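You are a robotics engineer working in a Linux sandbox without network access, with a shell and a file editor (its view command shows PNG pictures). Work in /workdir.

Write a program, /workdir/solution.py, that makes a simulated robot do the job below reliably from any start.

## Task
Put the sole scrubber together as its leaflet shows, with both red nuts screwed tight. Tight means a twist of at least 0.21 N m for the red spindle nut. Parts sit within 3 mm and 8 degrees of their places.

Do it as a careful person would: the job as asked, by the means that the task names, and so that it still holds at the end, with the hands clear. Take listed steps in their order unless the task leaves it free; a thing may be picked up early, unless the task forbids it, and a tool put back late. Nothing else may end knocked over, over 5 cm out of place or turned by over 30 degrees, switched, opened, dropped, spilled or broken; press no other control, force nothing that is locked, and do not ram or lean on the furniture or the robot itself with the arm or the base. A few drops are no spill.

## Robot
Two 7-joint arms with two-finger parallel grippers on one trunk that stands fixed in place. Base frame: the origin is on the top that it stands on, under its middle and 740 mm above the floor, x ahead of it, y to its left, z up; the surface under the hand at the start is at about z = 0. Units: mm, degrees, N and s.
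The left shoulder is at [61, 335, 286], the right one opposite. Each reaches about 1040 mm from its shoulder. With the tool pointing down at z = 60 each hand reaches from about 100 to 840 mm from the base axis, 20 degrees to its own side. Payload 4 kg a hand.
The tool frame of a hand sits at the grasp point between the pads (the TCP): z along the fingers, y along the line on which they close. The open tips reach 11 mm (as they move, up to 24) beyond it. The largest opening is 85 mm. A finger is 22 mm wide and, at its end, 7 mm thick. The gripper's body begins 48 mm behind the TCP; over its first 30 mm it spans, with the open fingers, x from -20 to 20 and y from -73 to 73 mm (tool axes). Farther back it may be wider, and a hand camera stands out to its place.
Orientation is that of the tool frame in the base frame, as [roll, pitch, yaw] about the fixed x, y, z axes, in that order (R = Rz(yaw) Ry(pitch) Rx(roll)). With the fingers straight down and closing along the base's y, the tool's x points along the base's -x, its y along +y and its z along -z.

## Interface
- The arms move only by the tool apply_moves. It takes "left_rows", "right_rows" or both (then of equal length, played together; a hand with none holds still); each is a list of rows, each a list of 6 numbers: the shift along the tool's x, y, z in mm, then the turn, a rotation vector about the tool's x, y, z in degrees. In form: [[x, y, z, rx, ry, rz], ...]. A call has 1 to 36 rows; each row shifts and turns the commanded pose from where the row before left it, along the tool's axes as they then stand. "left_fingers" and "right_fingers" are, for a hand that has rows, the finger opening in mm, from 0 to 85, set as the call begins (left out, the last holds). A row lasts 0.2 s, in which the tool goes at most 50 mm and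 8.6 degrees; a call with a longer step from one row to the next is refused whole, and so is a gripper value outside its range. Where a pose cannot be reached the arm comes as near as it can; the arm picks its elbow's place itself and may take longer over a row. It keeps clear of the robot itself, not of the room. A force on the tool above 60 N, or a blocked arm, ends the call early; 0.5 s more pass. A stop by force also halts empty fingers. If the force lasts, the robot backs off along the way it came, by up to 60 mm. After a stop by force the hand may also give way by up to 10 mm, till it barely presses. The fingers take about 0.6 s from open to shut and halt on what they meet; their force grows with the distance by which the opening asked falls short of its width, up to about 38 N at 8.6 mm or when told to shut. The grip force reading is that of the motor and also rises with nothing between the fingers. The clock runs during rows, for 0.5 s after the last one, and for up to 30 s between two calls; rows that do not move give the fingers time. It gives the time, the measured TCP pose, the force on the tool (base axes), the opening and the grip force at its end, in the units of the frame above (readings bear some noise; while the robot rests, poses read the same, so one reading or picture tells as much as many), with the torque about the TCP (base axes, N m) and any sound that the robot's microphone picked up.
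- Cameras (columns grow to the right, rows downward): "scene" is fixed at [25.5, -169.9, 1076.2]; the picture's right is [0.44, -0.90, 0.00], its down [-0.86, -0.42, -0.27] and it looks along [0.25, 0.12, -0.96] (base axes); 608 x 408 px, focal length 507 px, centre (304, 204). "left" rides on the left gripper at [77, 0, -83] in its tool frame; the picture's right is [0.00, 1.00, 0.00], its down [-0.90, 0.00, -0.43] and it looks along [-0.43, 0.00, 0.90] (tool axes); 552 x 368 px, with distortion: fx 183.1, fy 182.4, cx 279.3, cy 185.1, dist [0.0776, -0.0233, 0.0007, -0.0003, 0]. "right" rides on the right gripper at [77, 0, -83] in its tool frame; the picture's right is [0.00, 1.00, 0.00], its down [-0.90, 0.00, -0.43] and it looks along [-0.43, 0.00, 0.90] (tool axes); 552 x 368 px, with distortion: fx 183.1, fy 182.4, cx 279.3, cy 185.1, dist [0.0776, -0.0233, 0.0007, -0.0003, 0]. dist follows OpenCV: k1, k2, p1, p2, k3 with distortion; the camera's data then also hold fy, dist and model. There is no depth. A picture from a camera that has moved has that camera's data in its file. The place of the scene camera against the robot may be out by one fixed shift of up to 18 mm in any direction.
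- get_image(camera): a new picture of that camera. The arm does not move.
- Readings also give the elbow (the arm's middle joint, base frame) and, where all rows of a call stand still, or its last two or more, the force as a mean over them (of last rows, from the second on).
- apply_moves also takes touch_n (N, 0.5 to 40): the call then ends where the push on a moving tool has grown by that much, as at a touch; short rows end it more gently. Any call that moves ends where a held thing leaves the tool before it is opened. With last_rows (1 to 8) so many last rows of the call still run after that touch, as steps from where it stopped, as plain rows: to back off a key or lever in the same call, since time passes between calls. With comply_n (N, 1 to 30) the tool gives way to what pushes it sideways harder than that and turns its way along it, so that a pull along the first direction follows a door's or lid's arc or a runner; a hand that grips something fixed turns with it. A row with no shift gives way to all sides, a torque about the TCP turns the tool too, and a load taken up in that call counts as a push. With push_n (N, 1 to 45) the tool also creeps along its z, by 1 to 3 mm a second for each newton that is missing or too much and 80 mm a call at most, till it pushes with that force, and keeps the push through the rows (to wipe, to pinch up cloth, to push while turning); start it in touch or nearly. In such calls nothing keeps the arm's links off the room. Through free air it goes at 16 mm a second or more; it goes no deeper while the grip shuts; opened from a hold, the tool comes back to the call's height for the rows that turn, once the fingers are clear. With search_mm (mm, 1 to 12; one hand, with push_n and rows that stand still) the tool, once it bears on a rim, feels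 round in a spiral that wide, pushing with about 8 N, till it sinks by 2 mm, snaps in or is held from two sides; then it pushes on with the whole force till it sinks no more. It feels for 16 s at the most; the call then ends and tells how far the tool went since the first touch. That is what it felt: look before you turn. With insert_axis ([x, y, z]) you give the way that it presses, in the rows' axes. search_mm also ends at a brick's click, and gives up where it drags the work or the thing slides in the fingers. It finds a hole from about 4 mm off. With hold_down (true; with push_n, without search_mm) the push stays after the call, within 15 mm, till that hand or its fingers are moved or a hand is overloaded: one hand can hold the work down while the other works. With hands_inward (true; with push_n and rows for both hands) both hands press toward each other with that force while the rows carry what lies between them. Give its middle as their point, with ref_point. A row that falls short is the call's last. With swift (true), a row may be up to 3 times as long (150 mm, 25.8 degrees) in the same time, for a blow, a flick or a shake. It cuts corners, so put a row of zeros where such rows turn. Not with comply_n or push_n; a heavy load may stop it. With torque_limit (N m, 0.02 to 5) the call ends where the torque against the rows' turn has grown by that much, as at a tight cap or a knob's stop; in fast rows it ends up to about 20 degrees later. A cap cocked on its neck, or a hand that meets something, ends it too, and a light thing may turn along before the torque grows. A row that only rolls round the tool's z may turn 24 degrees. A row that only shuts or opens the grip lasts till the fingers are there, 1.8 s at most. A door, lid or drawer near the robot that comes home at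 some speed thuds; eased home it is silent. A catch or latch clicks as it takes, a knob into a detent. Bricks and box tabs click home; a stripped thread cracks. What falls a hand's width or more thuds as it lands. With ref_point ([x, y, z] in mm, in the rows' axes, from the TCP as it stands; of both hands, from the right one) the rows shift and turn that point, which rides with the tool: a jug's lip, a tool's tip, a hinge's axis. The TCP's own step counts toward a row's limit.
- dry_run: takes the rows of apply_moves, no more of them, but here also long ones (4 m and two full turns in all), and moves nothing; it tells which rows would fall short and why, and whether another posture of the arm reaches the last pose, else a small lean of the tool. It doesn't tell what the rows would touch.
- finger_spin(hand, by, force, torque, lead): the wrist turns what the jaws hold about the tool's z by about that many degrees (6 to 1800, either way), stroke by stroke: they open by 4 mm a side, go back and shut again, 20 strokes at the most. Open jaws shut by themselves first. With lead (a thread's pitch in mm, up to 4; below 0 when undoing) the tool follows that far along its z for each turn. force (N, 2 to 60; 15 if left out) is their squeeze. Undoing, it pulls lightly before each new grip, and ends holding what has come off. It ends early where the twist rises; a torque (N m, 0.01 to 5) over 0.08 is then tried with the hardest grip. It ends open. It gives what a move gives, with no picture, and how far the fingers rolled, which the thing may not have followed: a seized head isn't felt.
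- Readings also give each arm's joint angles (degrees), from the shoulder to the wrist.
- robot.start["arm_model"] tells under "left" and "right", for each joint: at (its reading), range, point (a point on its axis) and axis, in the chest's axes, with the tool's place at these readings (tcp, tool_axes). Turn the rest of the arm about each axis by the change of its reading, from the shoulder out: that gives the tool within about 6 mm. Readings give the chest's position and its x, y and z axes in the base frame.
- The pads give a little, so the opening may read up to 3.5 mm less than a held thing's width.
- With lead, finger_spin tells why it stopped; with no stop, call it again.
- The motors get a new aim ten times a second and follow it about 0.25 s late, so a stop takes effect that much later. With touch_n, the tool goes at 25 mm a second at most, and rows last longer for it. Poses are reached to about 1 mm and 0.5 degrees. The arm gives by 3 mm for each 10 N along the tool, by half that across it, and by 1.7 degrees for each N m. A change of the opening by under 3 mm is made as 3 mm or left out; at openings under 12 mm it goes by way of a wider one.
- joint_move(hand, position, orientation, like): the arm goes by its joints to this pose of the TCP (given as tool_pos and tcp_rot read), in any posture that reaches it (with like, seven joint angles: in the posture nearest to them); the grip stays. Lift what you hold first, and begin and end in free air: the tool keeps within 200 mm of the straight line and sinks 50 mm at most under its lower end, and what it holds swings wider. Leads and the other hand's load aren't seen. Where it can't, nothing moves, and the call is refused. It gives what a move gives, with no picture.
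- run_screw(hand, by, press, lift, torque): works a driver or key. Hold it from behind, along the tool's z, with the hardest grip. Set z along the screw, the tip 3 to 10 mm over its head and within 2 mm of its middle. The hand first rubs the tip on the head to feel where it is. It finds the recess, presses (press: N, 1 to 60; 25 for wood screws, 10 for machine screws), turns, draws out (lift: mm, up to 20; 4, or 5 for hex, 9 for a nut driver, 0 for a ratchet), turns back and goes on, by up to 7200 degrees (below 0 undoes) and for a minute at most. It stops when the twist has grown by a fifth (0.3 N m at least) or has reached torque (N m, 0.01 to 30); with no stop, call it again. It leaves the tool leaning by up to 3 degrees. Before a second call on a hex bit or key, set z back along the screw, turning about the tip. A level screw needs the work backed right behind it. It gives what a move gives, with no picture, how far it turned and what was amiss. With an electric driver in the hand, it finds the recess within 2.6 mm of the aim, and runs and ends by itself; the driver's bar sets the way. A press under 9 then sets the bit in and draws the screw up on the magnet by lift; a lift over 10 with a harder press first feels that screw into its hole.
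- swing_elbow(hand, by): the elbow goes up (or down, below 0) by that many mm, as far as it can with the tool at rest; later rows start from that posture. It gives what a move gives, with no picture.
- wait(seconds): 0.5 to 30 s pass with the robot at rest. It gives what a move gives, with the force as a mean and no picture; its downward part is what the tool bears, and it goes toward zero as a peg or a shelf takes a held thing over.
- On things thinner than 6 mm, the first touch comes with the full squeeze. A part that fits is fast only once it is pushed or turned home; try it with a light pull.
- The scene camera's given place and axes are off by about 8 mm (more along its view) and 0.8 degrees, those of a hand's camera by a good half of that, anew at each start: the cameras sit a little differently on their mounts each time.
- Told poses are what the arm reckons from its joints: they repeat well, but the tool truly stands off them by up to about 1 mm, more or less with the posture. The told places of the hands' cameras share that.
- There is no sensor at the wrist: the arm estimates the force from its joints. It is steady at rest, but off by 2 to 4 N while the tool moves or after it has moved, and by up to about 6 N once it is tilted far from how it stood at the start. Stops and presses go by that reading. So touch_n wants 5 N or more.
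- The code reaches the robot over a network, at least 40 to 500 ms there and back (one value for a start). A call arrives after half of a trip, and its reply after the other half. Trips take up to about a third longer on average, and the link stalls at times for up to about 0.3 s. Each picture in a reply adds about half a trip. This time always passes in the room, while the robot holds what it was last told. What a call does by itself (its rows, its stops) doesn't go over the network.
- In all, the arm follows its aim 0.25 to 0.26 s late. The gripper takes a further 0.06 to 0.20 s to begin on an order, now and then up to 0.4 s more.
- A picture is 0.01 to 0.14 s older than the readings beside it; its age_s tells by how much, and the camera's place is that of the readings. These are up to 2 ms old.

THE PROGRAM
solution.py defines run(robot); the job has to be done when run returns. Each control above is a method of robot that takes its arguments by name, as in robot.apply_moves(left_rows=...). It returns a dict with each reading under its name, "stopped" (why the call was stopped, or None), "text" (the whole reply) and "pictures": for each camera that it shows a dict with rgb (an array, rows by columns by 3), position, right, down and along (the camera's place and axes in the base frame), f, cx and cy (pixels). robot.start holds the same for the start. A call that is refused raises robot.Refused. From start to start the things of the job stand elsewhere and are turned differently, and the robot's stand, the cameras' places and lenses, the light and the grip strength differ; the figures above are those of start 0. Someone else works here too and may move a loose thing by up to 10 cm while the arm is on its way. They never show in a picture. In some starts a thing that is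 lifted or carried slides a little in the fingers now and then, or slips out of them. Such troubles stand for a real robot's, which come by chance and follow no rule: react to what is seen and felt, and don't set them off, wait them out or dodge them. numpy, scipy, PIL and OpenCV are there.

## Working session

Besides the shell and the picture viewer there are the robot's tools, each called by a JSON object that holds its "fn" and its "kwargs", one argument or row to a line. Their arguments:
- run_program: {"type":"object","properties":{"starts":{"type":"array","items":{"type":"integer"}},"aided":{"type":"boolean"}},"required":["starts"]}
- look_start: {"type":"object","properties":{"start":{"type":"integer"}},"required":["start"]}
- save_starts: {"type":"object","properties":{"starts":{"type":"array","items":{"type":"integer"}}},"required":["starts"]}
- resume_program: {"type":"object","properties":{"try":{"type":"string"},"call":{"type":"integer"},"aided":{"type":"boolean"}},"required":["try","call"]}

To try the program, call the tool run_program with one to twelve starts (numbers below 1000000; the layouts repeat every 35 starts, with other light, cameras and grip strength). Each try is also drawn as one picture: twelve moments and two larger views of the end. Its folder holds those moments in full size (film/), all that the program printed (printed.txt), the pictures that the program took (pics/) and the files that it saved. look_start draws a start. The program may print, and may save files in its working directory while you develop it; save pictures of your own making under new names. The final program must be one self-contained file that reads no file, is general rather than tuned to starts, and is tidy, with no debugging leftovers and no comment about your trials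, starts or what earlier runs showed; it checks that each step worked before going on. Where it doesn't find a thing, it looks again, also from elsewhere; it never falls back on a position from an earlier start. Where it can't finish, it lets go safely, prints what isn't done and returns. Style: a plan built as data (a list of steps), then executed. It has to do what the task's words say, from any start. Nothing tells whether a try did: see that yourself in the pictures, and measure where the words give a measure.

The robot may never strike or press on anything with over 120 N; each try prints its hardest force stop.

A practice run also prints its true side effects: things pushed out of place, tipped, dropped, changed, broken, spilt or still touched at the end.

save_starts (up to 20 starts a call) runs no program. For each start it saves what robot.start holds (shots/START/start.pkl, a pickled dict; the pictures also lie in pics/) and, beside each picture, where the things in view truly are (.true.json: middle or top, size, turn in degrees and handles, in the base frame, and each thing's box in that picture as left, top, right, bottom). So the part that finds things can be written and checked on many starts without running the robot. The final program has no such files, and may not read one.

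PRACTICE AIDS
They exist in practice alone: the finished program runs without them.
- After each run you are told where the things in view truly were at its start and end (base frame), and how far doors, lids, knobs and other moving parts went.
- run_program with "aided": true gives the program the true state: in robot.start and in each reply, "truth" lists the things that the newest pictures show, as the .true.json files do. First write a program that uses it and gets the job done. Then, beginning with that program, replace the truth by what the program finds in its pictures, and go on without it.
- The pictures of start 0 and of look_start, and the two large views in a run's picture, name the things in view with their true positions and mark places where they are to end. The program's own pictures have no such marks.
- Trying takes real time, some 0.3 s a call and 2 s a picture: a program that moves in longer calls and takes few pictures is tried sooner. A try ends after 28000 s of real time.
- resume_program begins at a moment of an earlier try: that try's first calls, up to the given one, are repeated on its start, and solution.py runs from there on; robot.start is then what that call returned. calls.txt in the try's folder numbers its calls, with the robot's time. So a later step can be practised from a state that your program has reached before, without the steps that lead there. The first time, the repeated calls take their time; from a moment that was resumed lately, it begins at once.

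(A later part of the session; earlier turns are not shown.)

View /workdir/viz/m.png

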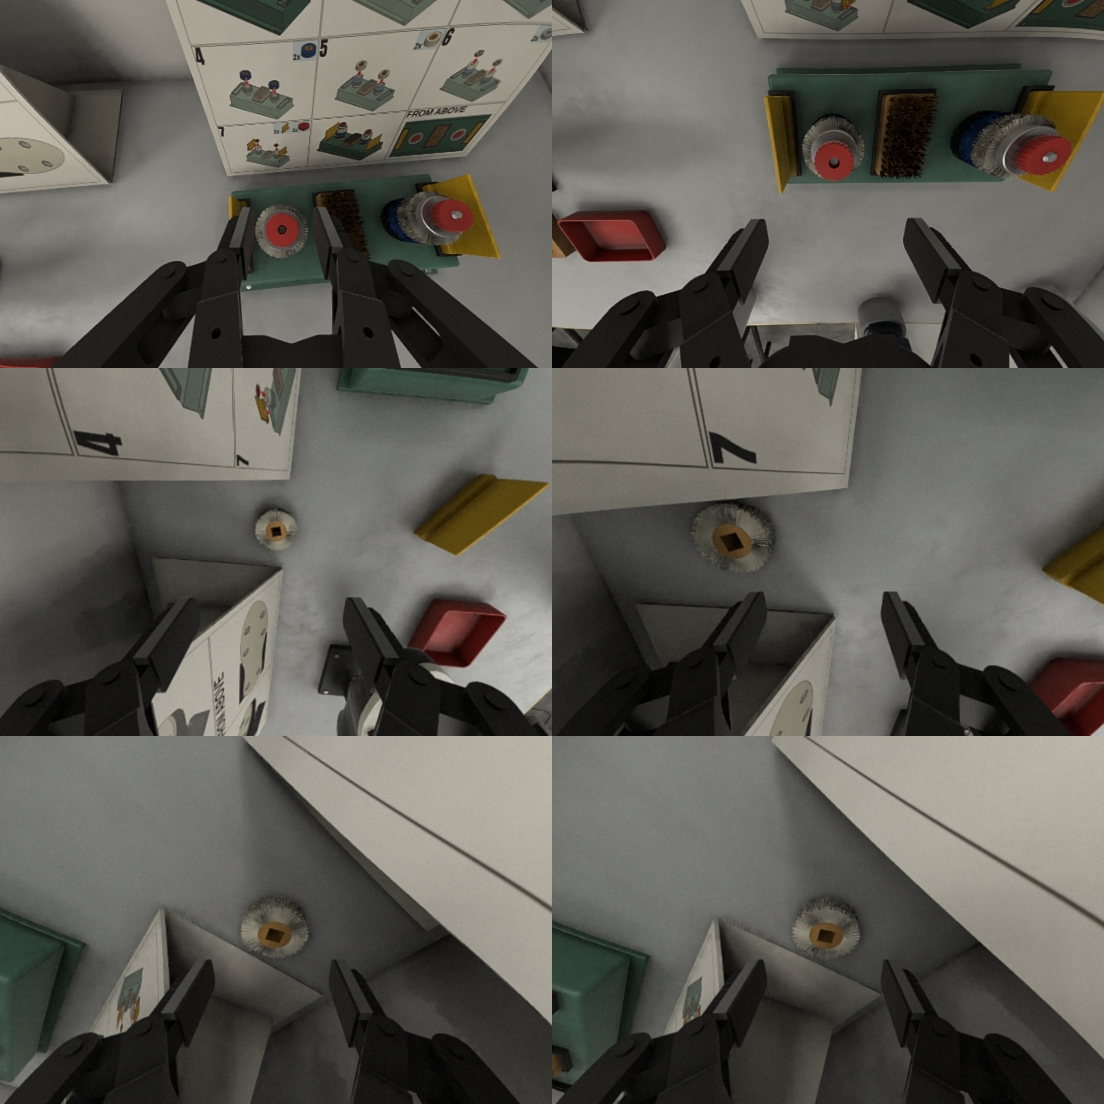

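{"fn": "run_program", "kwargs": {
  "starts": [439,440,441,443,444,445,446,447,448,450,452,454]
}}

```text
start 439: the program ran to its end; ended at 1624 s after 741 calls; force stops 0; side effects: none; picture: runs/052_start439/film.png
truly, at the start (base frame, mm): black brush ring middle [261.0, 130.0, 9.0], turned 8.0 degrees; blue brush ring middle [471.0, 85.0, 9.0], turned 174.0 degrees; white brush ring middle [489.0, 177.0, 9.0], turned 51.0 degrees; flange middle [126.0, -54.0, 5.0], turned -6.0 degrees; flange middle [259.0, 29.0, 5.0], turned -159.0 degrees; splash guard middle [288.0, -169.0, 31.0], turned -23.0 degrees; black brush ring middle [534.0, -475.0, 9.0], turned -26.0 degrees; blue brush ring middle [437.0, -454.0, 9.0], turned -20.0 degrees; white brush ring middle [123.0, -194.0, 9.0], turned -44.0 degrees; flange middle [388.0, -337.0, 5.0], turned -75.0 degrees; flange middle [321.0, -432.0, 5.0], turned -88.0 degrees; splash guard middle [132.0, -414.0, 31.0], turned -96.0 degrees; flat sole brush middle [103.0, 131.0, 16.0], turned -13.0 degrees; red spindle nut middle [306.0, -78.0, 7.0], turned 118.0 degrees; red spindle nut middle [474.0, -372.0, 7.0], turned 131.0 degrees; scrubber leaflet middle [619.0, -150.0, 133.0], turned -90.0 degrees
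truly, at the end (base frame, mm): black brush ring middle [428.0, -40.0, 74.0], turned 1.0 degrees; blue brush ring middle [428.0, -40.0, 92.0], turned 90.0 degrees; white brush ring middle [428.0, -200.0, 110.0], turned 0.0 degrees; splash guard middle [427.0, -255.0, 81.0], turned -90.0 degrees; black brush ring middle [428.0, -200.0, 74.0], turned 0.0 degrees; blue brush ring middle [428.0, -200.0, 92.0], turned -1.0 degrees; white brush ring middle [428.0, -40.0, 110.0], turned 0.0 degrees; flange middle [428.0, -200.0, 123.0], turned 89.0 degrees; flange middle [428.0, -40.0, 123.0], turned -1.0 degrees; splash guard middle [427.0, 16.0, 81.0], turned 90.0 degrees; flat sole brush middle [428.0, -120.0, 66.0], turned -90.0 degrees; red spindle nut middle [428.0, -40.0, 135.0], turned 42.0 degrees; red spindle nut middle [428.0, -200.0, 135.0], turned 111.0 degrees
The sole scrubber is put together and both nuts are tight.

start 440: the program ran to its end; ended at 1873 s after 885 calls; force stops 0; side effects: none; picture: runs/052_start440/film.png
truly, at the start (base frame, mm): black brush ring middle [175.0, 123.0, 9.0], turned -8.0 degrees; blue brush ring middle [279.0, 63.0, 9.0], turned -69.0 degrees; white brush ring middle [532.0, 249.0, 9.0], turned -99.0 degrees; flange middle [157.0, 32.0, 5.0], turned -41.0 degrees; flange middle [342.0, 195.0, 5.0], turned -6.0 degrees; splash guard middle [312.0, 294.0, 31.0], turned 59.0 degrees; black brush ring middle [261.0, -356.0, 9.0], turned -20.0 degrees; blue brush ring middle [383.0, -303.0, 9.0], turned 33.0 degrees; white brush ring middle [284.0, -146.0, 9.0], turned 79.0 degrees; flange middle [512.0, -383.0, 5.0], turned -23.0 degrees; flange middle [661.0, -292.0, 5.0], turned 39.0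 degrees; splash guard middle [146.0, -107.0, 31.0], turned -151.0 degrees; flat sole brush middle [298.0, -63.0, 16.0], turned 86.0 degrees; red spindle nut middle [189.0, 199.0, 7.0], turned 153.0 degrees; red spindle nut middle [139.0, -228.0, 7.0], turned 66.0 degrees; scrubber leaflet middle [632.0, -20.0, 133.0], turned -90.0 degrees
truly, at the end (base frame, mm): black brush ring middle [428.0, -100.0, 74.0], turned -89.0 degrees; blue brush ring middle [428.0, 60.0, 92.0], turned 180.0 degrees; white brush ring middle [428.0, -100.0, 110.0], turned -86.0 degrees; flange middle [428.0, 60.0, 123.0], turned -1.0 degrees; splash guard middle [427.0, 115.0, 81.0], turned 90.0 degrees; black brush ring middle [428.0, 60.0, 74.0], turned 90.0 degrees; blue brush ring middle [428.0, -100.0, 92.0], turned 1.0 degrees; white brush ring middle [428.0, 60.0, 110.0], turned 89.0 degrees; flange middle [428.0, -100.0, 123.0], turned 178.0 degrees; splash guard middle [427.0, -155.0, 81.0], turned -90.0 degrees; flat sole brush middle [427.0, -20.0, 66.0], turned 90.0 degrees; red spindle nut middle [428.0, 60.0, 135.0], turned 78.0 degrees; red spindle nut middle [428.0, -100.0, 135.0], turned -36.0 degrees
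Setback while trying to mount: the flange has slipped out of the fingers.
Setback while trying to mount: the blue ring was not seen where it lay.
Setback while trying to mount: the flange has slipped out of the fingers.
The sole scrubber is put together and both nuts are tight.

start 441: the program ran to its end; ended at 2064 s after 866 calls; force stops 0; side effects: none; picture: runs/052_start441/film.png
truly, at the start (base frame, mm): black brush ring middle [303.0, 240.0, 9.0], turned -91.0 degrees; blue brush ring middle [238.0, 116.0, 9.0], turned 87.0 degrees; white brush ring middle [475.0, 256.0, 9.0], turned 79.0 degrees; flange middle [237.0, -45.0, 5.0], turned -84.0 degrees; flange middle [130.0, 132.0, 5.0], turned -26.0 degrees; splash guard middle [360.0, 338.0, 31.0], turned -56.0 degrees; black brush ring middle [188.0, -212.0, 9.0], turned -9.0 degrees; blue brush ring middle [548.0, -316.0, 9.0], turned 65.0 degrees; white brush ring middle [233.0, -292.0, 9.0], turned -173.0 degrees; flange middle [106.0, -225.0, 5.0], turned 155.0 degrees; flange middle [162.0, -23.0, 5.0], turned -84.0 degrees; splash guard middle [365.0, -338.0, 31.0], turned -26.0 degrees; flat sole brush middle [83.0, -101.0, 16.0], turned -9.0 degrees; red spindle nut middle [161.0, 307.0, 7.0], turned -37.0 degrees; red spindle nut middle [165.0, 49.0, 7.0], turned 129.0 degrees; scrubber leaflet middle [582.0, -42.0, 133.0], turned -90.0 degrees
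truly, at the end (base frame, mm): black brush ring middle [378.0, -100.0, 74.0], turned -90.0 degrees; blue brush ring middle [378.0, -100.0, 92.0], turned 91.0 degrees; white brush ring middle [378.0, -100.0, 110.0], turned 0.0 degrees; splash guard middle [378.0, 115.0, 81.0], turned -90.0 degrees; black brush ring middle [378.0, 60.0, 74.0], turned -1.0 degrees; blue brush ring middle [378.0, 60.0, 92.0], turned -179.0 degrees; white brush ring middle [378.0, 60.0, 110.0], turned 180.0 degrees; flange middle [378.0, -100.0, 123.0], turned 180.0 degrees; flange middle [378.0, 60.0, 123.0], turned 179.0 degrees; splash guard middle [378.0, -155.0, 81.0], turned -90.0 degrees; flat sole brush middle [377.0, -20.0, 66.0], turned -90.0 degrees; red spindle nut middle [378.0, 60.0, 135.0], turned -81.0 degrees; red spindle nut middle [378.0, -100.0, 135.0], turned 57.0 degrees
Setback while trying to mount: the flange has slipped out of the fingers.
Setback while trying to mount: the flange has slipped out of the fingers.
Setback while trying to mount: the nut is not in its seat.
The sole scrubber is put together and both nuts are tight.

start 443: the program ran to its end; ended at 1689 s after 814 calls; force stops 0; side effects: none; picture: runs/052_start443/film.png
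truly, at the start (base frame, mm): black brush ring middle [358.0, 242.0, 9.0], turned 68.0 degrees; blue brush ring middle [386.0, 96.0, 9.0], turned 81.0 degrees; white brush ring middle [474.0, 190.0, 9.0], turned -169.0 degrees; flange middle [208.0, -290.0, 5.0], turned 30.0 degrees; flange middle [324.0, -41.0, 5.0], turned -163.0 degrees; splash guard middle [141.0, 180.0, 31.0], turned -19.0 degrees; black brush ring middle [600.0, -417.0, 9.0], turned -6.0 degrees; blue brush ring middle [209.0, -446.0, 9.0], turned -56.0 degrees; white brush ring middle [458.0, -423.0, 9.0], turned 87.0 degrees; flange middle [196.0, -148.0, 5.0], turned 175.0 degrees; flange middle [273.0, -129.0, 5.0], turned -16.0 degrees; splash guard middle [431.0, -515.0, 31.0], turned 37.0 degrees; flat sole brush middle [232.0, -4.0, 16.0], turned -136.0 degrees; red spindle nut middle [318.0, 81.0, 7.0], turned 10.0 degrees; red spindle nut middle [309.0, -234.0, 7.0], turned 128.0 degrees; scrubber leaflet middle [622.0, -122.0, 133.0], turned -88.0 degrees
truly, at the end (base frame, mm): black brush ring middle [428.0, -200.0, 74.0], turned -2.0 degrees; blue brush ring middle [428.0, -200.0, 92.0], turned 90.0 degrees; white brush ring middle [428.0, -40.0, 110.0], turned 180.0 degrees; flange middle [428.0, -40.0, 123.0], turned 91.0 degrees; splash guard middle [428.0, -254.0, 81.0], turned -90.0 degrees; black brush ring middle [428.0, -40.0, 74.0], turned -180.0 degrees; blue brush ring middle [428.0, -40.0, 92.0], turned 0.0 degrees; white brush ring middle [428.0, -200.0, 110.0], turned 90.0 degrees; flange middle [428.0, -200.0, 123.0], turned 0.0 degrees; splash guard middle [428.0, 15.0, 81.0], turned -90.0 degrees; flat sole brush middle [429.0, -120.0, 66.0], turned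 90.0 degrees; red spindle nut middle [428.0, -200.0, 135.0], turned -81.0 degrees; red spindle nut middle [428.0, -40.0, 135.0], turned -145.0 degrees
Setback while trying to mount: the brush was not seen where it lay.
Setback while trying to mount: the flange has slipped out of the fingers.
The sole scrubber is put together and both nuts are tight.

start 444: the program ran to its end; ended at 1432 s after 781 calls; force stops 0; side effects: none; picture: runs/052_start444/film.png
truly, at the start (base frame, mm): black brush ring middle [563.0, 156.0, 9.0], turned -31.0 degrees; blue brush ring middle [477.0, 203.0, 9.0], turned 3.0 degrees; white brush ring middle [446.0, 309.0, 9.0], turned 167.0 degrees; flange middle [323.0, 189.0, 5.0], turned 120.0 degrees; flange middle [138.0, 146.0, 5.0], turned -97.0 degrees; splash guard middle [249.0, 263.0, 31.0], turned -91.0 degrees; black brush ring middle [296.0, -133.0, 9.0], turned 166.0 degrees; blue brush ring middle [331.0, -224.0, 9.0], turned 148.0 degrees; white brush ring middle [241.0, -243.0, 9.0], turned -112.0 degrees; flange middle [350.0, -355.0, 5.0], turned -130.0 degrees; flange middle [431.0, -358.0, 5.0], turned -79.0 degrees; splash guard middle [266.0, -419.0, 31.0], turned 38.0 degrees; flat sole brush middle [202.0, 36.0, 16.0], turned 110.0 degrees; red spindle nut middle [158.0, 215.0, 7.0], turned 103.0 degrees; red spindle nut middle [217.0, -110.0, 7.0], turned 159.0 degrees; worn stud middle [412.0, 420.0, 133.0], turned -90.0 degrees
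truly, at the end (base frame, mm): black brush ring middle [428.0, 60.0, 74.0], turned -90.0 degrees; blue brush ring middle [428.0, -100.0, 92.0], turned 0.0 degrees; white brush ring middle [428.0, -100.0, 110.0], turned 90.0 degrees; splash guard middle [427.0, -156.0, 81.0], turned -90.0 degrees; black brush ring middle [428.0, -100.0, 74.0], turned 180.0 degrees; blue brush ring middle [428.0, 59.0, 92.0], turned 179.0 degrees; white brush ring middle [428.0, 59.0, 110.0], turned -91.0 degrees; flange middle [428.0, 60.0, 123.0], turned -90.0 degrees; flange middle [428.0, -100.0, 123.0], turned -1.0 degrees; splash guard middle [427.0, 115.0, 81.0], turned -90.0 degrees; flat sole brush middle [427.0, -21.0, 66.0], turned 90.0 degrees; red spindle nut middle [428.0, 60.0, 135.0], turned 23.0 degrees; red spindle nut middle [428.0, -100.0, 135.0], turned 139.0 degrees
The sole scrubber is put together and both nuts are tight.

start 445: the program ran to its end; ended at 2347 s after 907 calls; force stops 0; side effects: none; picture: runs/052_start445/film.png
truly, at the start (base frame, mm): black brush ring middle [229.0, 19.0, 9.0], turned -34.0 degrees; blue brush ring middle [428.0, 158.0, 9.0], turned 9.0 degrees; white brush ring middle [447.0, 255.0, 9.0], turned 45.0 degrees; flange middle [324.0, 19.0, 5.0], turned 93.0 degrees; flange middle [534.0, 125.0, 5.0], turned 1.0 degrees; splash guard middle [134.0, 191.0, 31.0], turned 129.0 degrees; black brush ring middle [349.0, -350.0, 9.0], turned 85.0 degrees; blue brush ring middle [213.0, -394.0, 9.0], turned 102.0 degrees; white brush ring middle [497.0, -467.0, 9.0], turned -41.0 degrees; flange middle [295.0, -250.0, 5.0], turned -168.0 degrees; flange middle [224.0, -294.0, 5.0], turned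 108.0 degrees; splash guard middle [463.0, -364.0, 31.0], turned -16.0 degrees; flat sole brush middle [216.0, -134.0, 16.0], turned -62.0 degrees; red spindle nut middle [215.0, 187.0, 7.0], turned 147.0 degrees; red spindle nut middle [333.0, -551.0, 7.0], turned -95.0 degrees; scrubber leaflet middle [620.0, -200.0, 133.0], turned -91.0 degrees
truly, at the end (base frame, mm): black brush ring middle [428.0, -200.0, 74.0], turned 1.0 degrees; blue brush ring middle [428.0, -200.0, 92.0], turned 0.0 degrees; white brush ring middle [428.0, -40.0, 110.0], turned 180.0 degrees; splash guard middle [428.0, 15.0, 81.0], turned 90.0 degrees; black brush ring middle [428.0, -40.0, 74.0], turned 90.0 degrees; blue brush ring middle [428.0, -40.0, 92.0], turned 180.0 degrees; white brush ring middle [428.0, -200.0, 110.0], turned 0.0 degrees; flange middle [428.0, -201.0, 123.0], turned -180.0 degrees; flange middle [428.0, -40.0, 123.0], turned 180.0 degrees; splash guard middle [427.0, -255.0, 81.0], turned -90.0 degrees; flat sole brush middle [427.0, -120.0, 66.0], turned 89.0 degrees; red spindle nut middle [428.0, -200.0, 135.0], turned 62.0 degrees; red spindle nut middle [428.0, -40.0, 135.0], turned -170.0 degrees
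Setback while trying to mount: the nut was not seen where it lay.
Setback while trying to mount: the nut has been moved.
The sole scrubber is put together and both nuts are tight.

start 446: the program ran to its end; ended at 1589 s after 787 calls; force stops 0; side effects: none; picture: runs/052_start446/film.png
truly, at the start (base frame, mm): black brush ring middle [148.0, 190.0, 9.0], turned 136.0 degrees; blue brush ring middle [243.0, 171.0, 9.0], turned 134.0 degrees; white brush ring middle [562.0, 266.0, 9.0], turned 118.0 degrees; flange middle [239.0, -122.0, 5.0], turned -170.0 degrees; flange middle [347.0, 332.0, 5.0], turned 21.0 degrees; splash guard middle [356.0, 208.0, 31.0], turned -58.0 degrees; black brush ring middle [169.0, -235.0, 9.0], turned -43.0 degrees; blue brush ring middle [363.0, -364.0, 9.0], turned 43.0 degrees; white brush ring middle [490.0, -222.0, 9.0], turned 92.0 degrees; flange middle [313.0, -157.0, 5.0], turned -107.0 degrees; flange middle [472.0, -418.0, 5.0], turned -42.0 degrees; splash guard middle [432.0, -265.0, 31.0], turned -179.0 degrees; flat sole brush middle [291.0, 51.0, 16.0], turned 3.0 degrees; red spindle nut middle [181.0, 16.0, 7.0], turned -5.0 degrees; red spindle nut middle [540.0, -407.0, 7.0], turned -158.0 degrees; scrubber leaflet middle [632.0, -20.0, 133.0], turned -90.0 degrees
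truly, at the end (base frame, mm): black brush ring middle [428.0, 60.0, 74.0], turned 90.0 degrees; blue brush ring middle [428.0, -100.0, 92.0], turned 90.0 degrees; white brush ring middle [428.0, -100.0, 110.0], turned 0.0 degrees; flange middle [428.0, 60.0, 123.0], turned 90.0 degrees; splash guard middle [428.0, -156.0, 81.0], turned -90.0 degrees; black brush ring middle [428.0, -100.0, 74.0], turned 0.0 degrees; blue brush ring middle [428.0, 60.0, 92.0], turned 90.0 degrees; white brush ring middle [428.0, 59.0, 110.0], turned -90.0 degrees; flange middle [428.0, -100.0, 123.0], turned 91.0 degrees; splash guard middle [428.0, 115.0, 81.0], turned 90.0 degrees; flat sole brush middle [428.0, -20.0, 66.0], turned 90.0 degrees; red spindle nut middle [428.0, 60.0, 135.0], turned -76.0 degrees; red spindle nut middle [428.0, -100.0, 135.0], turned -171.0 degrees
Setback while trying to mount: the fingers did not close well on the white ring.
The sole scrubber is put together and both nuts are tight.

start 447: the program ran to its end; ended at 1609 s after 798 calls; force stops 0; side effects: none; picture: runs/052_start447/film.png
truly, at the start (base frame, mm): black brush ring middle [318.0, 138.0, 9.0], turned -161.0 degrees; blue brush ring middle [217.0, 149.0, 9.0], turned 122.0 degrees; white brush ring middle [362.0, 273.0, 9.0], turned -67.0 degrees; flange middle [105.0, 148.0, 5.0], turned 127.0 degrees; flange middle [168.0, -54.0, 5.0], turned 166.0 degrees; splash guard middle [403.0, 151.0, 31.0], turned -12.0 degrees; black brush ring middle [255.0, -159.0, 9.0], turned -88.0 degrees; blue brush ring middle [522.0, -308.0, 9.0], turned 3.0 degrees; white brush ring middle [661.0, -400.0, 9.0], turned 148.0 degrees; flange middle [309.0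, -299.0, 5.0], turned -163.0 degrees; flange middle [605.0, -314.0, 5.0], turned 32.0 degrees; splash guard middle [358.0, -391.0, 31.0], turned -123.0 degrees; flat sole brush middle [260.0, -53.0, 16.0], turned -49.0 degrees; red spindle nut middle [448.0, 242.0, 7.0], turned -76.0 degrees; red spindle nut middle [197.0, -386.0, 7.0], turned 72.0 degrees; scrubber leaflet middle [621.0, -44.0, 133.0], turned -87.0 degrees
truly, at the end (base frame, mm): black brush ring middle [428.0, -150.0, 74.0], turned 90.0 degrees; blue brush ring middle [428.0, 10.0, 92.0], turned 91.0 degrees; white brush ring middle [428.0, 10.0, 110.0], turned 0.0 degrees; flange middle [428.0, -150.0, 123.0], turned 2.0 degrees; splash guard middle [428.0, 65.0, 81.0], turned 90.0 degrees; black brush ring middle [428.0, 10.0, 74.0], turned -92.0 degrees; blue brush ring middle [428.0, -150.0, 92.0], turned 0.0 degrees; white brush ring middle [428.0, -150.0, 110.0], turned -90.0 degrees; flange middle [428.0, 10.0, 123.0], turned 89.0 degrees; splash guard middle [428.0, -205.0, 81.0], turned -90.0 degrees; flat sole brush middle [427.0, -70.0, 66.0], turned 90.0 degrees; red spindle nut middle [428.0, -150.0, 135.0], turned -143.0 degrees; red spindle nut middle [428.0, 10.0, 135.0], turned 127.0 degrees
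Setback while trying to mount: the black ring was not seen where it lay.
The sole scrubber is put together and both nuts are tight.

start 448: the program ran to its end; ended at 1540 s after 810 calls; force stops 0; side effects: none; picture: runs/052_start448/film.png
truly, at the start (base frame, mm): black brush ring middle [447.0, 220.0, 9.0], turned -166.0 degrees; blue brush ring middle [195.0, 143.0, 9.0], turned -73.0 degrees; white brush ring middle [344.0, 303.0, 9.0], turned 76.0 degrees; flange middle [198.0, 297.0, 5.0], turned 122.0 degrees; flange middle [304.0, -83.0, 5.0], turned 97.0 degrees; splash guard middle [274.0, 220.0, 31.0], turned 97.0 degrees; black brush ring middle [382.0, -230.0, 9.0], turned -100.0 degrees; blue brush ring middle [382.0, -388.0, 9.0], turned 151.0 degrees; white brush ring middle [507.0, -338.0, 9.0], turned -136.0 degrees; flange middle [174.0, -296.0, 5.0], turned 36.0 degrees; flange middle [300.0, -230.0, 5.0], turned 29.0 degrees; splash guard middle [274.0, -398.0, 31.0], turned -58.0 degrees; flat sole brush middle [274.0, 9.0, 16.0], turned 33.0 degrees; red spindle nut middle [159.0, -48.0, 7.0], turned 98.0 degrees; red spindle nut middle [283.0, -303.0, 7.0], turned -175.0 degrees; scrubber leaflet middle [626.0, -36.0, 133.0], turned -91.0 degrees
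truly, at the end (base frame, mm): black brush ring middle [428.0, -100.0, 74.0], turned -180.0 degrees; blue brush ring middle [428.0, -100.0, 92.0], turned -90.0 degrees; white brush ring middle [428.0, 60.0, 110.0], turned 180.0 degrees; splash guard middle [427.0, -156.0, 81.0], turned -90.0 degrees; black brush ring middle [428.0, 60.0, 74.0], turned -92.0 degrees; blue brush ring middle [428.0, 60.0, 92.0], turned -1.0 degrees; white brush ring middle [428.0, -100.0, 110.0], turned -90.0 degrees; flange middle [428.0, 59.0, 123.0], turned 0.0 degrees; flange middle [428.0, -100.0, 123.0], turned 0.0 degrees; splash guard middle [427.0, 115.0, 81.0], turned 90.0 degrees; flat sole brush middle [428.0, -20.0, 66.0], turned 90.0 degrees; red spindle nut middle [428.0, -100.0, 135.0], turned 86.0 degrees; red spindle nut middle [428.0, 60.0, 135.0], turned 174.0 degrees
The sole scrubber is put together and both nuts are tight.

start 450: the program ran to its end; ended at 1628 s after 786 calls; force stops 0; side effects: none; picture: runs/052_start450/film.png
truly, at the start (base frame, mm): black brush ring middle [566.0, 309.0, 9.0], turned 84.0 degrees; blue brush ring middle [430.0, 234.0, 9.0], turned 84.0 degrees; white brush ring middle [365.0, 341.0, 9.0], turned 176.0 degrees; flange middle [315.0, 245.0, 5.0], turned 136.0 degrees; flange middle [193.0, -50.0, 5.0], turned -135.0 degrees; splash guard middle [221.0, 262.0, 31.0], turned -156.0 degrees; black brush ring middle [374.0, -321.0, 9.0], turned -9.0 degrees; blue brush ring middle [520.0, -256.0, 9.0], turned 56.0 degrees; white brush ring middle [382.0, -222.0, 9.0], turned -15.0 degrees; flange middle [189.0, -258.0, 5.0], turned -173.0 degrees; flange middle [184.0, -138.0, 5.0],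 turned 99.0 degrees; splash guard middle [101.0, -157.0, 31.0], turned 129.0 degrees; flat sole brush middle [115.0, 149.0, 16.0], turned 123.0 degrees; red spindle nut middle [475.0, 339.0, 7.0], turned -127.0 degrees; red spindle nut middle [244.0, -332.0, 7.0], turned 139.0 degrees; worn stud middle [362.0, 470.0, 133.0], turned -90.0 degrees
truly, at the end (base frame, mm): black brush ring middle [378.0, 110.0, 74.0], turned 178.0 degrees; blue brush ring middle [378.0, -50.0, 92.0], turned 89.0 degrees; white brush ring middle [378.0, 110.0, 110.0], turned 180.0 degrees; flange middle [378.0, 110.0, 123.0], turned 0.0 degrees; splash guard middle [378.0, 165.0, 81.0], turned 90.0 degrees; black brush ring middle [378.0, -50.0, 74.0], turned 180.0 degrees; blue brush ring middle [378.0, 110.0, 92.0], turned 179.0 degrees; white brush ring middle [378.0, -50.0, 110.0], turned 0.0 degrees; flange middle [378.0, -50.0, 123.0], turned -180.0 degrees; splash guard middle [377.0, -106.0, 81.0], turned -90.0 degrees; flat sole brush middle [377.0, 31.0, 66.0], turned -90.0 degrees; red spindle nut middle [378.0, -50.0, 135.0], turned 78.0 degrees; red spindle nut middle [378.0, 110.0, 135.0], turned 136.0 degrees
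Setback while trying to mount: the flange was not seen where it lay.
The sole scrubber is put together and both nuts are tight.

start 452: the program ran to its end; ended at 1708 s after 796 calls; force stops 0; side effects: none; picture: runs/052_start452/film.png
truly, at the start (base frame, mm): black brush ring middle [295.0, 159.0, 9.0], turned -64.0 degrees; blue brush ring middle [491.0, 218.0, 9.0], turned 14.0 degrees; white brush ring middle [393.0, 271.0, 9.0], turned 118.0 degrees; flange middle [194.0, 28.0, 5.0], turned -84.0 degrees; flange middle [485.0, 337.0, 5.0], turned 53.0 degrees; splash guard middle [186.0, 303.0, 31.0], turned -104.0 degrees; black brush ring middle [383.0, -241.0, 9.0], turned 179.0 degrees; blue brush ring middle [555.0, -426.0, 9.0], turned -179.0 degrees; white brush ring middle [365.0, -397.0, 9.0], turned 35.0 degrees; flange middle [281.0, -318.0, 5.0], turned 72.0 degrees; flange middle [174.0, -270.0, 5.0], turned 168.0 degrees; splash guard middle [447.0, -310.0, 31.0], turned -177.0 degrees; flat sole brush middle [265.0, -61.0, 16.0], turned -11.0 degrees; red spindle nut middle [167.0, 96.0, 7.0], turned 48.0 degrees; red spindle nut middle [262.0, -162.0, 7.0], turned 71.0 degrees; scrubber leaflet middle [630.0, -50.0, 133.0], turned -90.0 degrees
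truly, at the end (base frame, mm): black brush ring middle [428.0, 60.0, 74.0], turned -88.0 degrees; blue brush ring middle [428.0, -100.0, 92.0], turned 0.0 degrees; white brush ring middle [428.0, -100.0, 110.0], turned 90.0 degrees; splash guard middle [427.0, 115.0, 81.0], turned -90.0 degrees; black brush ring middle [428.0, -100.0, 74.0], turned 180.0 degrees; blue brush ring middle [428.0, 60.0, 92.0], turned 179.0 degrees; white brush ring middle [428.0, 60.0, 110.0], turned 89.0 degrees; flange middle [428.0, 60.0, 123.0], turned 90.0 degrees; flange middle [428.0, -101.0, 123.0], turned 90.0 degrees; splash guard middle [427.0, -155.0, 81.0], turned 90.0 degrees; flat sole brush middle [428.0, -21.0, 66.0], turned 90.0 degrees; red spindle nut middle [428.0, -100.0, 135.0], turned -19.0 degrees; red spindle nut middle [428.0, 60.0, 135.0], turned 61.0 degrees
Setback while trying to mount: the brush has been moved.
Setback while trying to mount: the white ring was not seen where it lay.
The sole scrubber is put together and both nuts are tight.

start 454: the program ran to its end; ended at 3257 s after 1264 calls; force stops 0; side effects: none; picture: runs/052_start454/film.png
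truly, at the start (base frame, mm): black brush ring middle [223.0, 243.0, 9.0], turned -152.0 degrees; blue brush ring middle [426.0, 419.0, 9.0], turned 164.0 degrees; white brush ring middle [555.0, 311.0, 9.0], turned -12.0 degrees; flange middle [247.0, 156.0, 5.0], turned 105.0 degrees; flange middle [372.0, 296.0, 5.0], turned -95.0 degrees; splash guard middle [151.0, 3.0, 31.0], turned 175.0 degrees; black brush ring middle [443.0, -360.0, 9.0], turned 122.0 degrees; blue brush ring middle [556.0, -262.0, 9.0], turned 109.0 degrees; white brush ring middle [253.0, -222.0, 9.0], turned 91.0 degrees; flange middle [179.0, -149.0, 5.0], turned -84.0 degrees; flange middle [48.0, -164.0, 5.0], turned 158.0 degrees; splash guard middle [305.0, -291.0, 31.0], turned 84.0 degrees; flat sole brush middle [224.0, 35.0, 16.0], turned 1.0 degrees; red spindle nut middle [154.0, 160.0, 7.0], turned 180.0 degrees; red spindle nut middle [421.0, -225.0, 7.0], turned -63.0 degrees; scrubber leaflet middle [582.0, 30.0, 133.0], turned -90.0 degrees
truly, at the end (base frame, mm): black brush ring middle [378.0, 110.0, 74.0], turned 180.0 degrees; blue brush ring middle [378.0, 110.0, 92.0], turned 180.0 degrees; white brush ring middle [378.0, 110.0, 110.0], turned 93.0 degrees; flange middle [378.0, 110.0, 123.0], turned -90.0 degrees; splash guard middle [379.0, -105.0, 81.0], turned 90.0 degrees; black brush ring middle [378.0, -50.0, 74.0], turned 90.0 degrees; blue brush ring middle [378.0, -50.0, 92.0], turned 180.0 degrees; white brush ring middle [378.0, -50.0, 110.0], turned 90.0 degrees; flange middle [378.0, -50.0, 123.0], turned 180.0 degrees; splash guard middle [378.0, 166.0, 81.0], turned 90.0 degrees; flat sole brush middle [378.0, 30.0, 66.0], turned -90.0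 degrees; red spindle nut middle [378.0, 110.0, 135.0], turned 24.0 degrees; red spindle nut middle [378.0, -50.0, 135.0], turned -94.0 degrees
Setback while trying to mount: the brush has slipped out of the fingers.
Setback while trying to mount: the flange has slipped out of the fingers.
Setback while trying to mount: no flange was found.
Setback while trying to mount: the nut was not seen where it lay.
The sole scrubber is put together and both nuts are tight.
```

View /workdir/runs/052_start454/film.png

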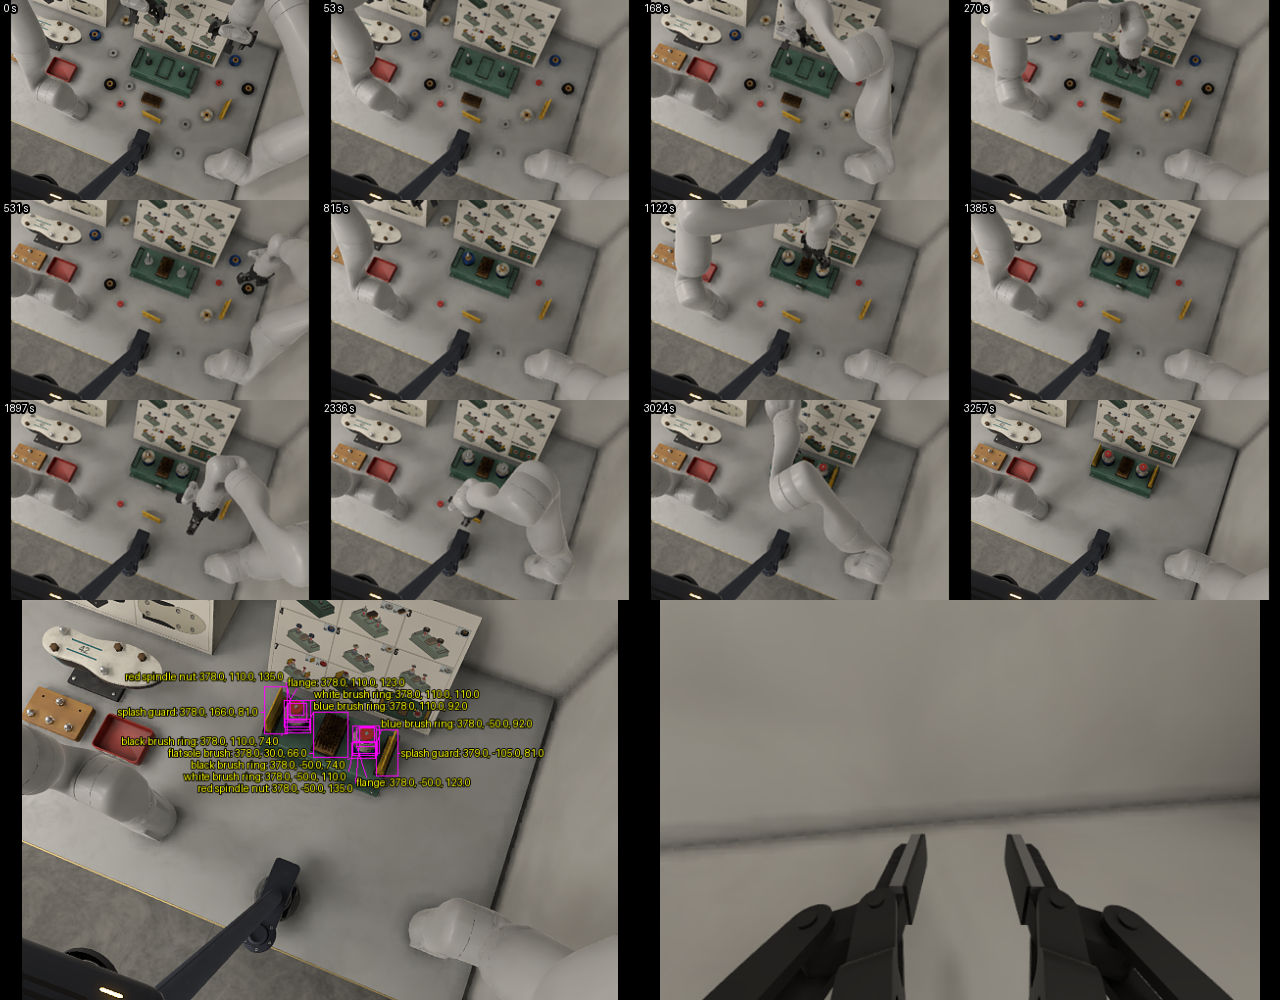

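```bash
cd /workdir; cmp solution.py runs/052_start454/solution.py && cmp solution.py runs/051_start420/solution.py && echo same; grep -c "slipped out" runs/05[12]_*/printed.txt | grep -v ':0'; grep -niE "#.*(trial|start [0-9]|earlier|run [0-9]|debug|todo)" solution.py; grep -n "print(" solution.py
```

```text
same
runs/051_start424/printed.txt:1
runs/051_start437/printed.txt:1
runs/052_start440/printed.txt:2
runs/052_start441/printed.txt:2
runs/052_start443/printed.txt:1
runs/052_start454/printed.txt:2
1868:                print(f"Setback while trying to {action}: {setback}.")
1878:            print(f"Stopped, as {trouble}. Not done: {steps[index:]}")
1881:        print("The sole scrubber is put together and both nuts are tight.")
```

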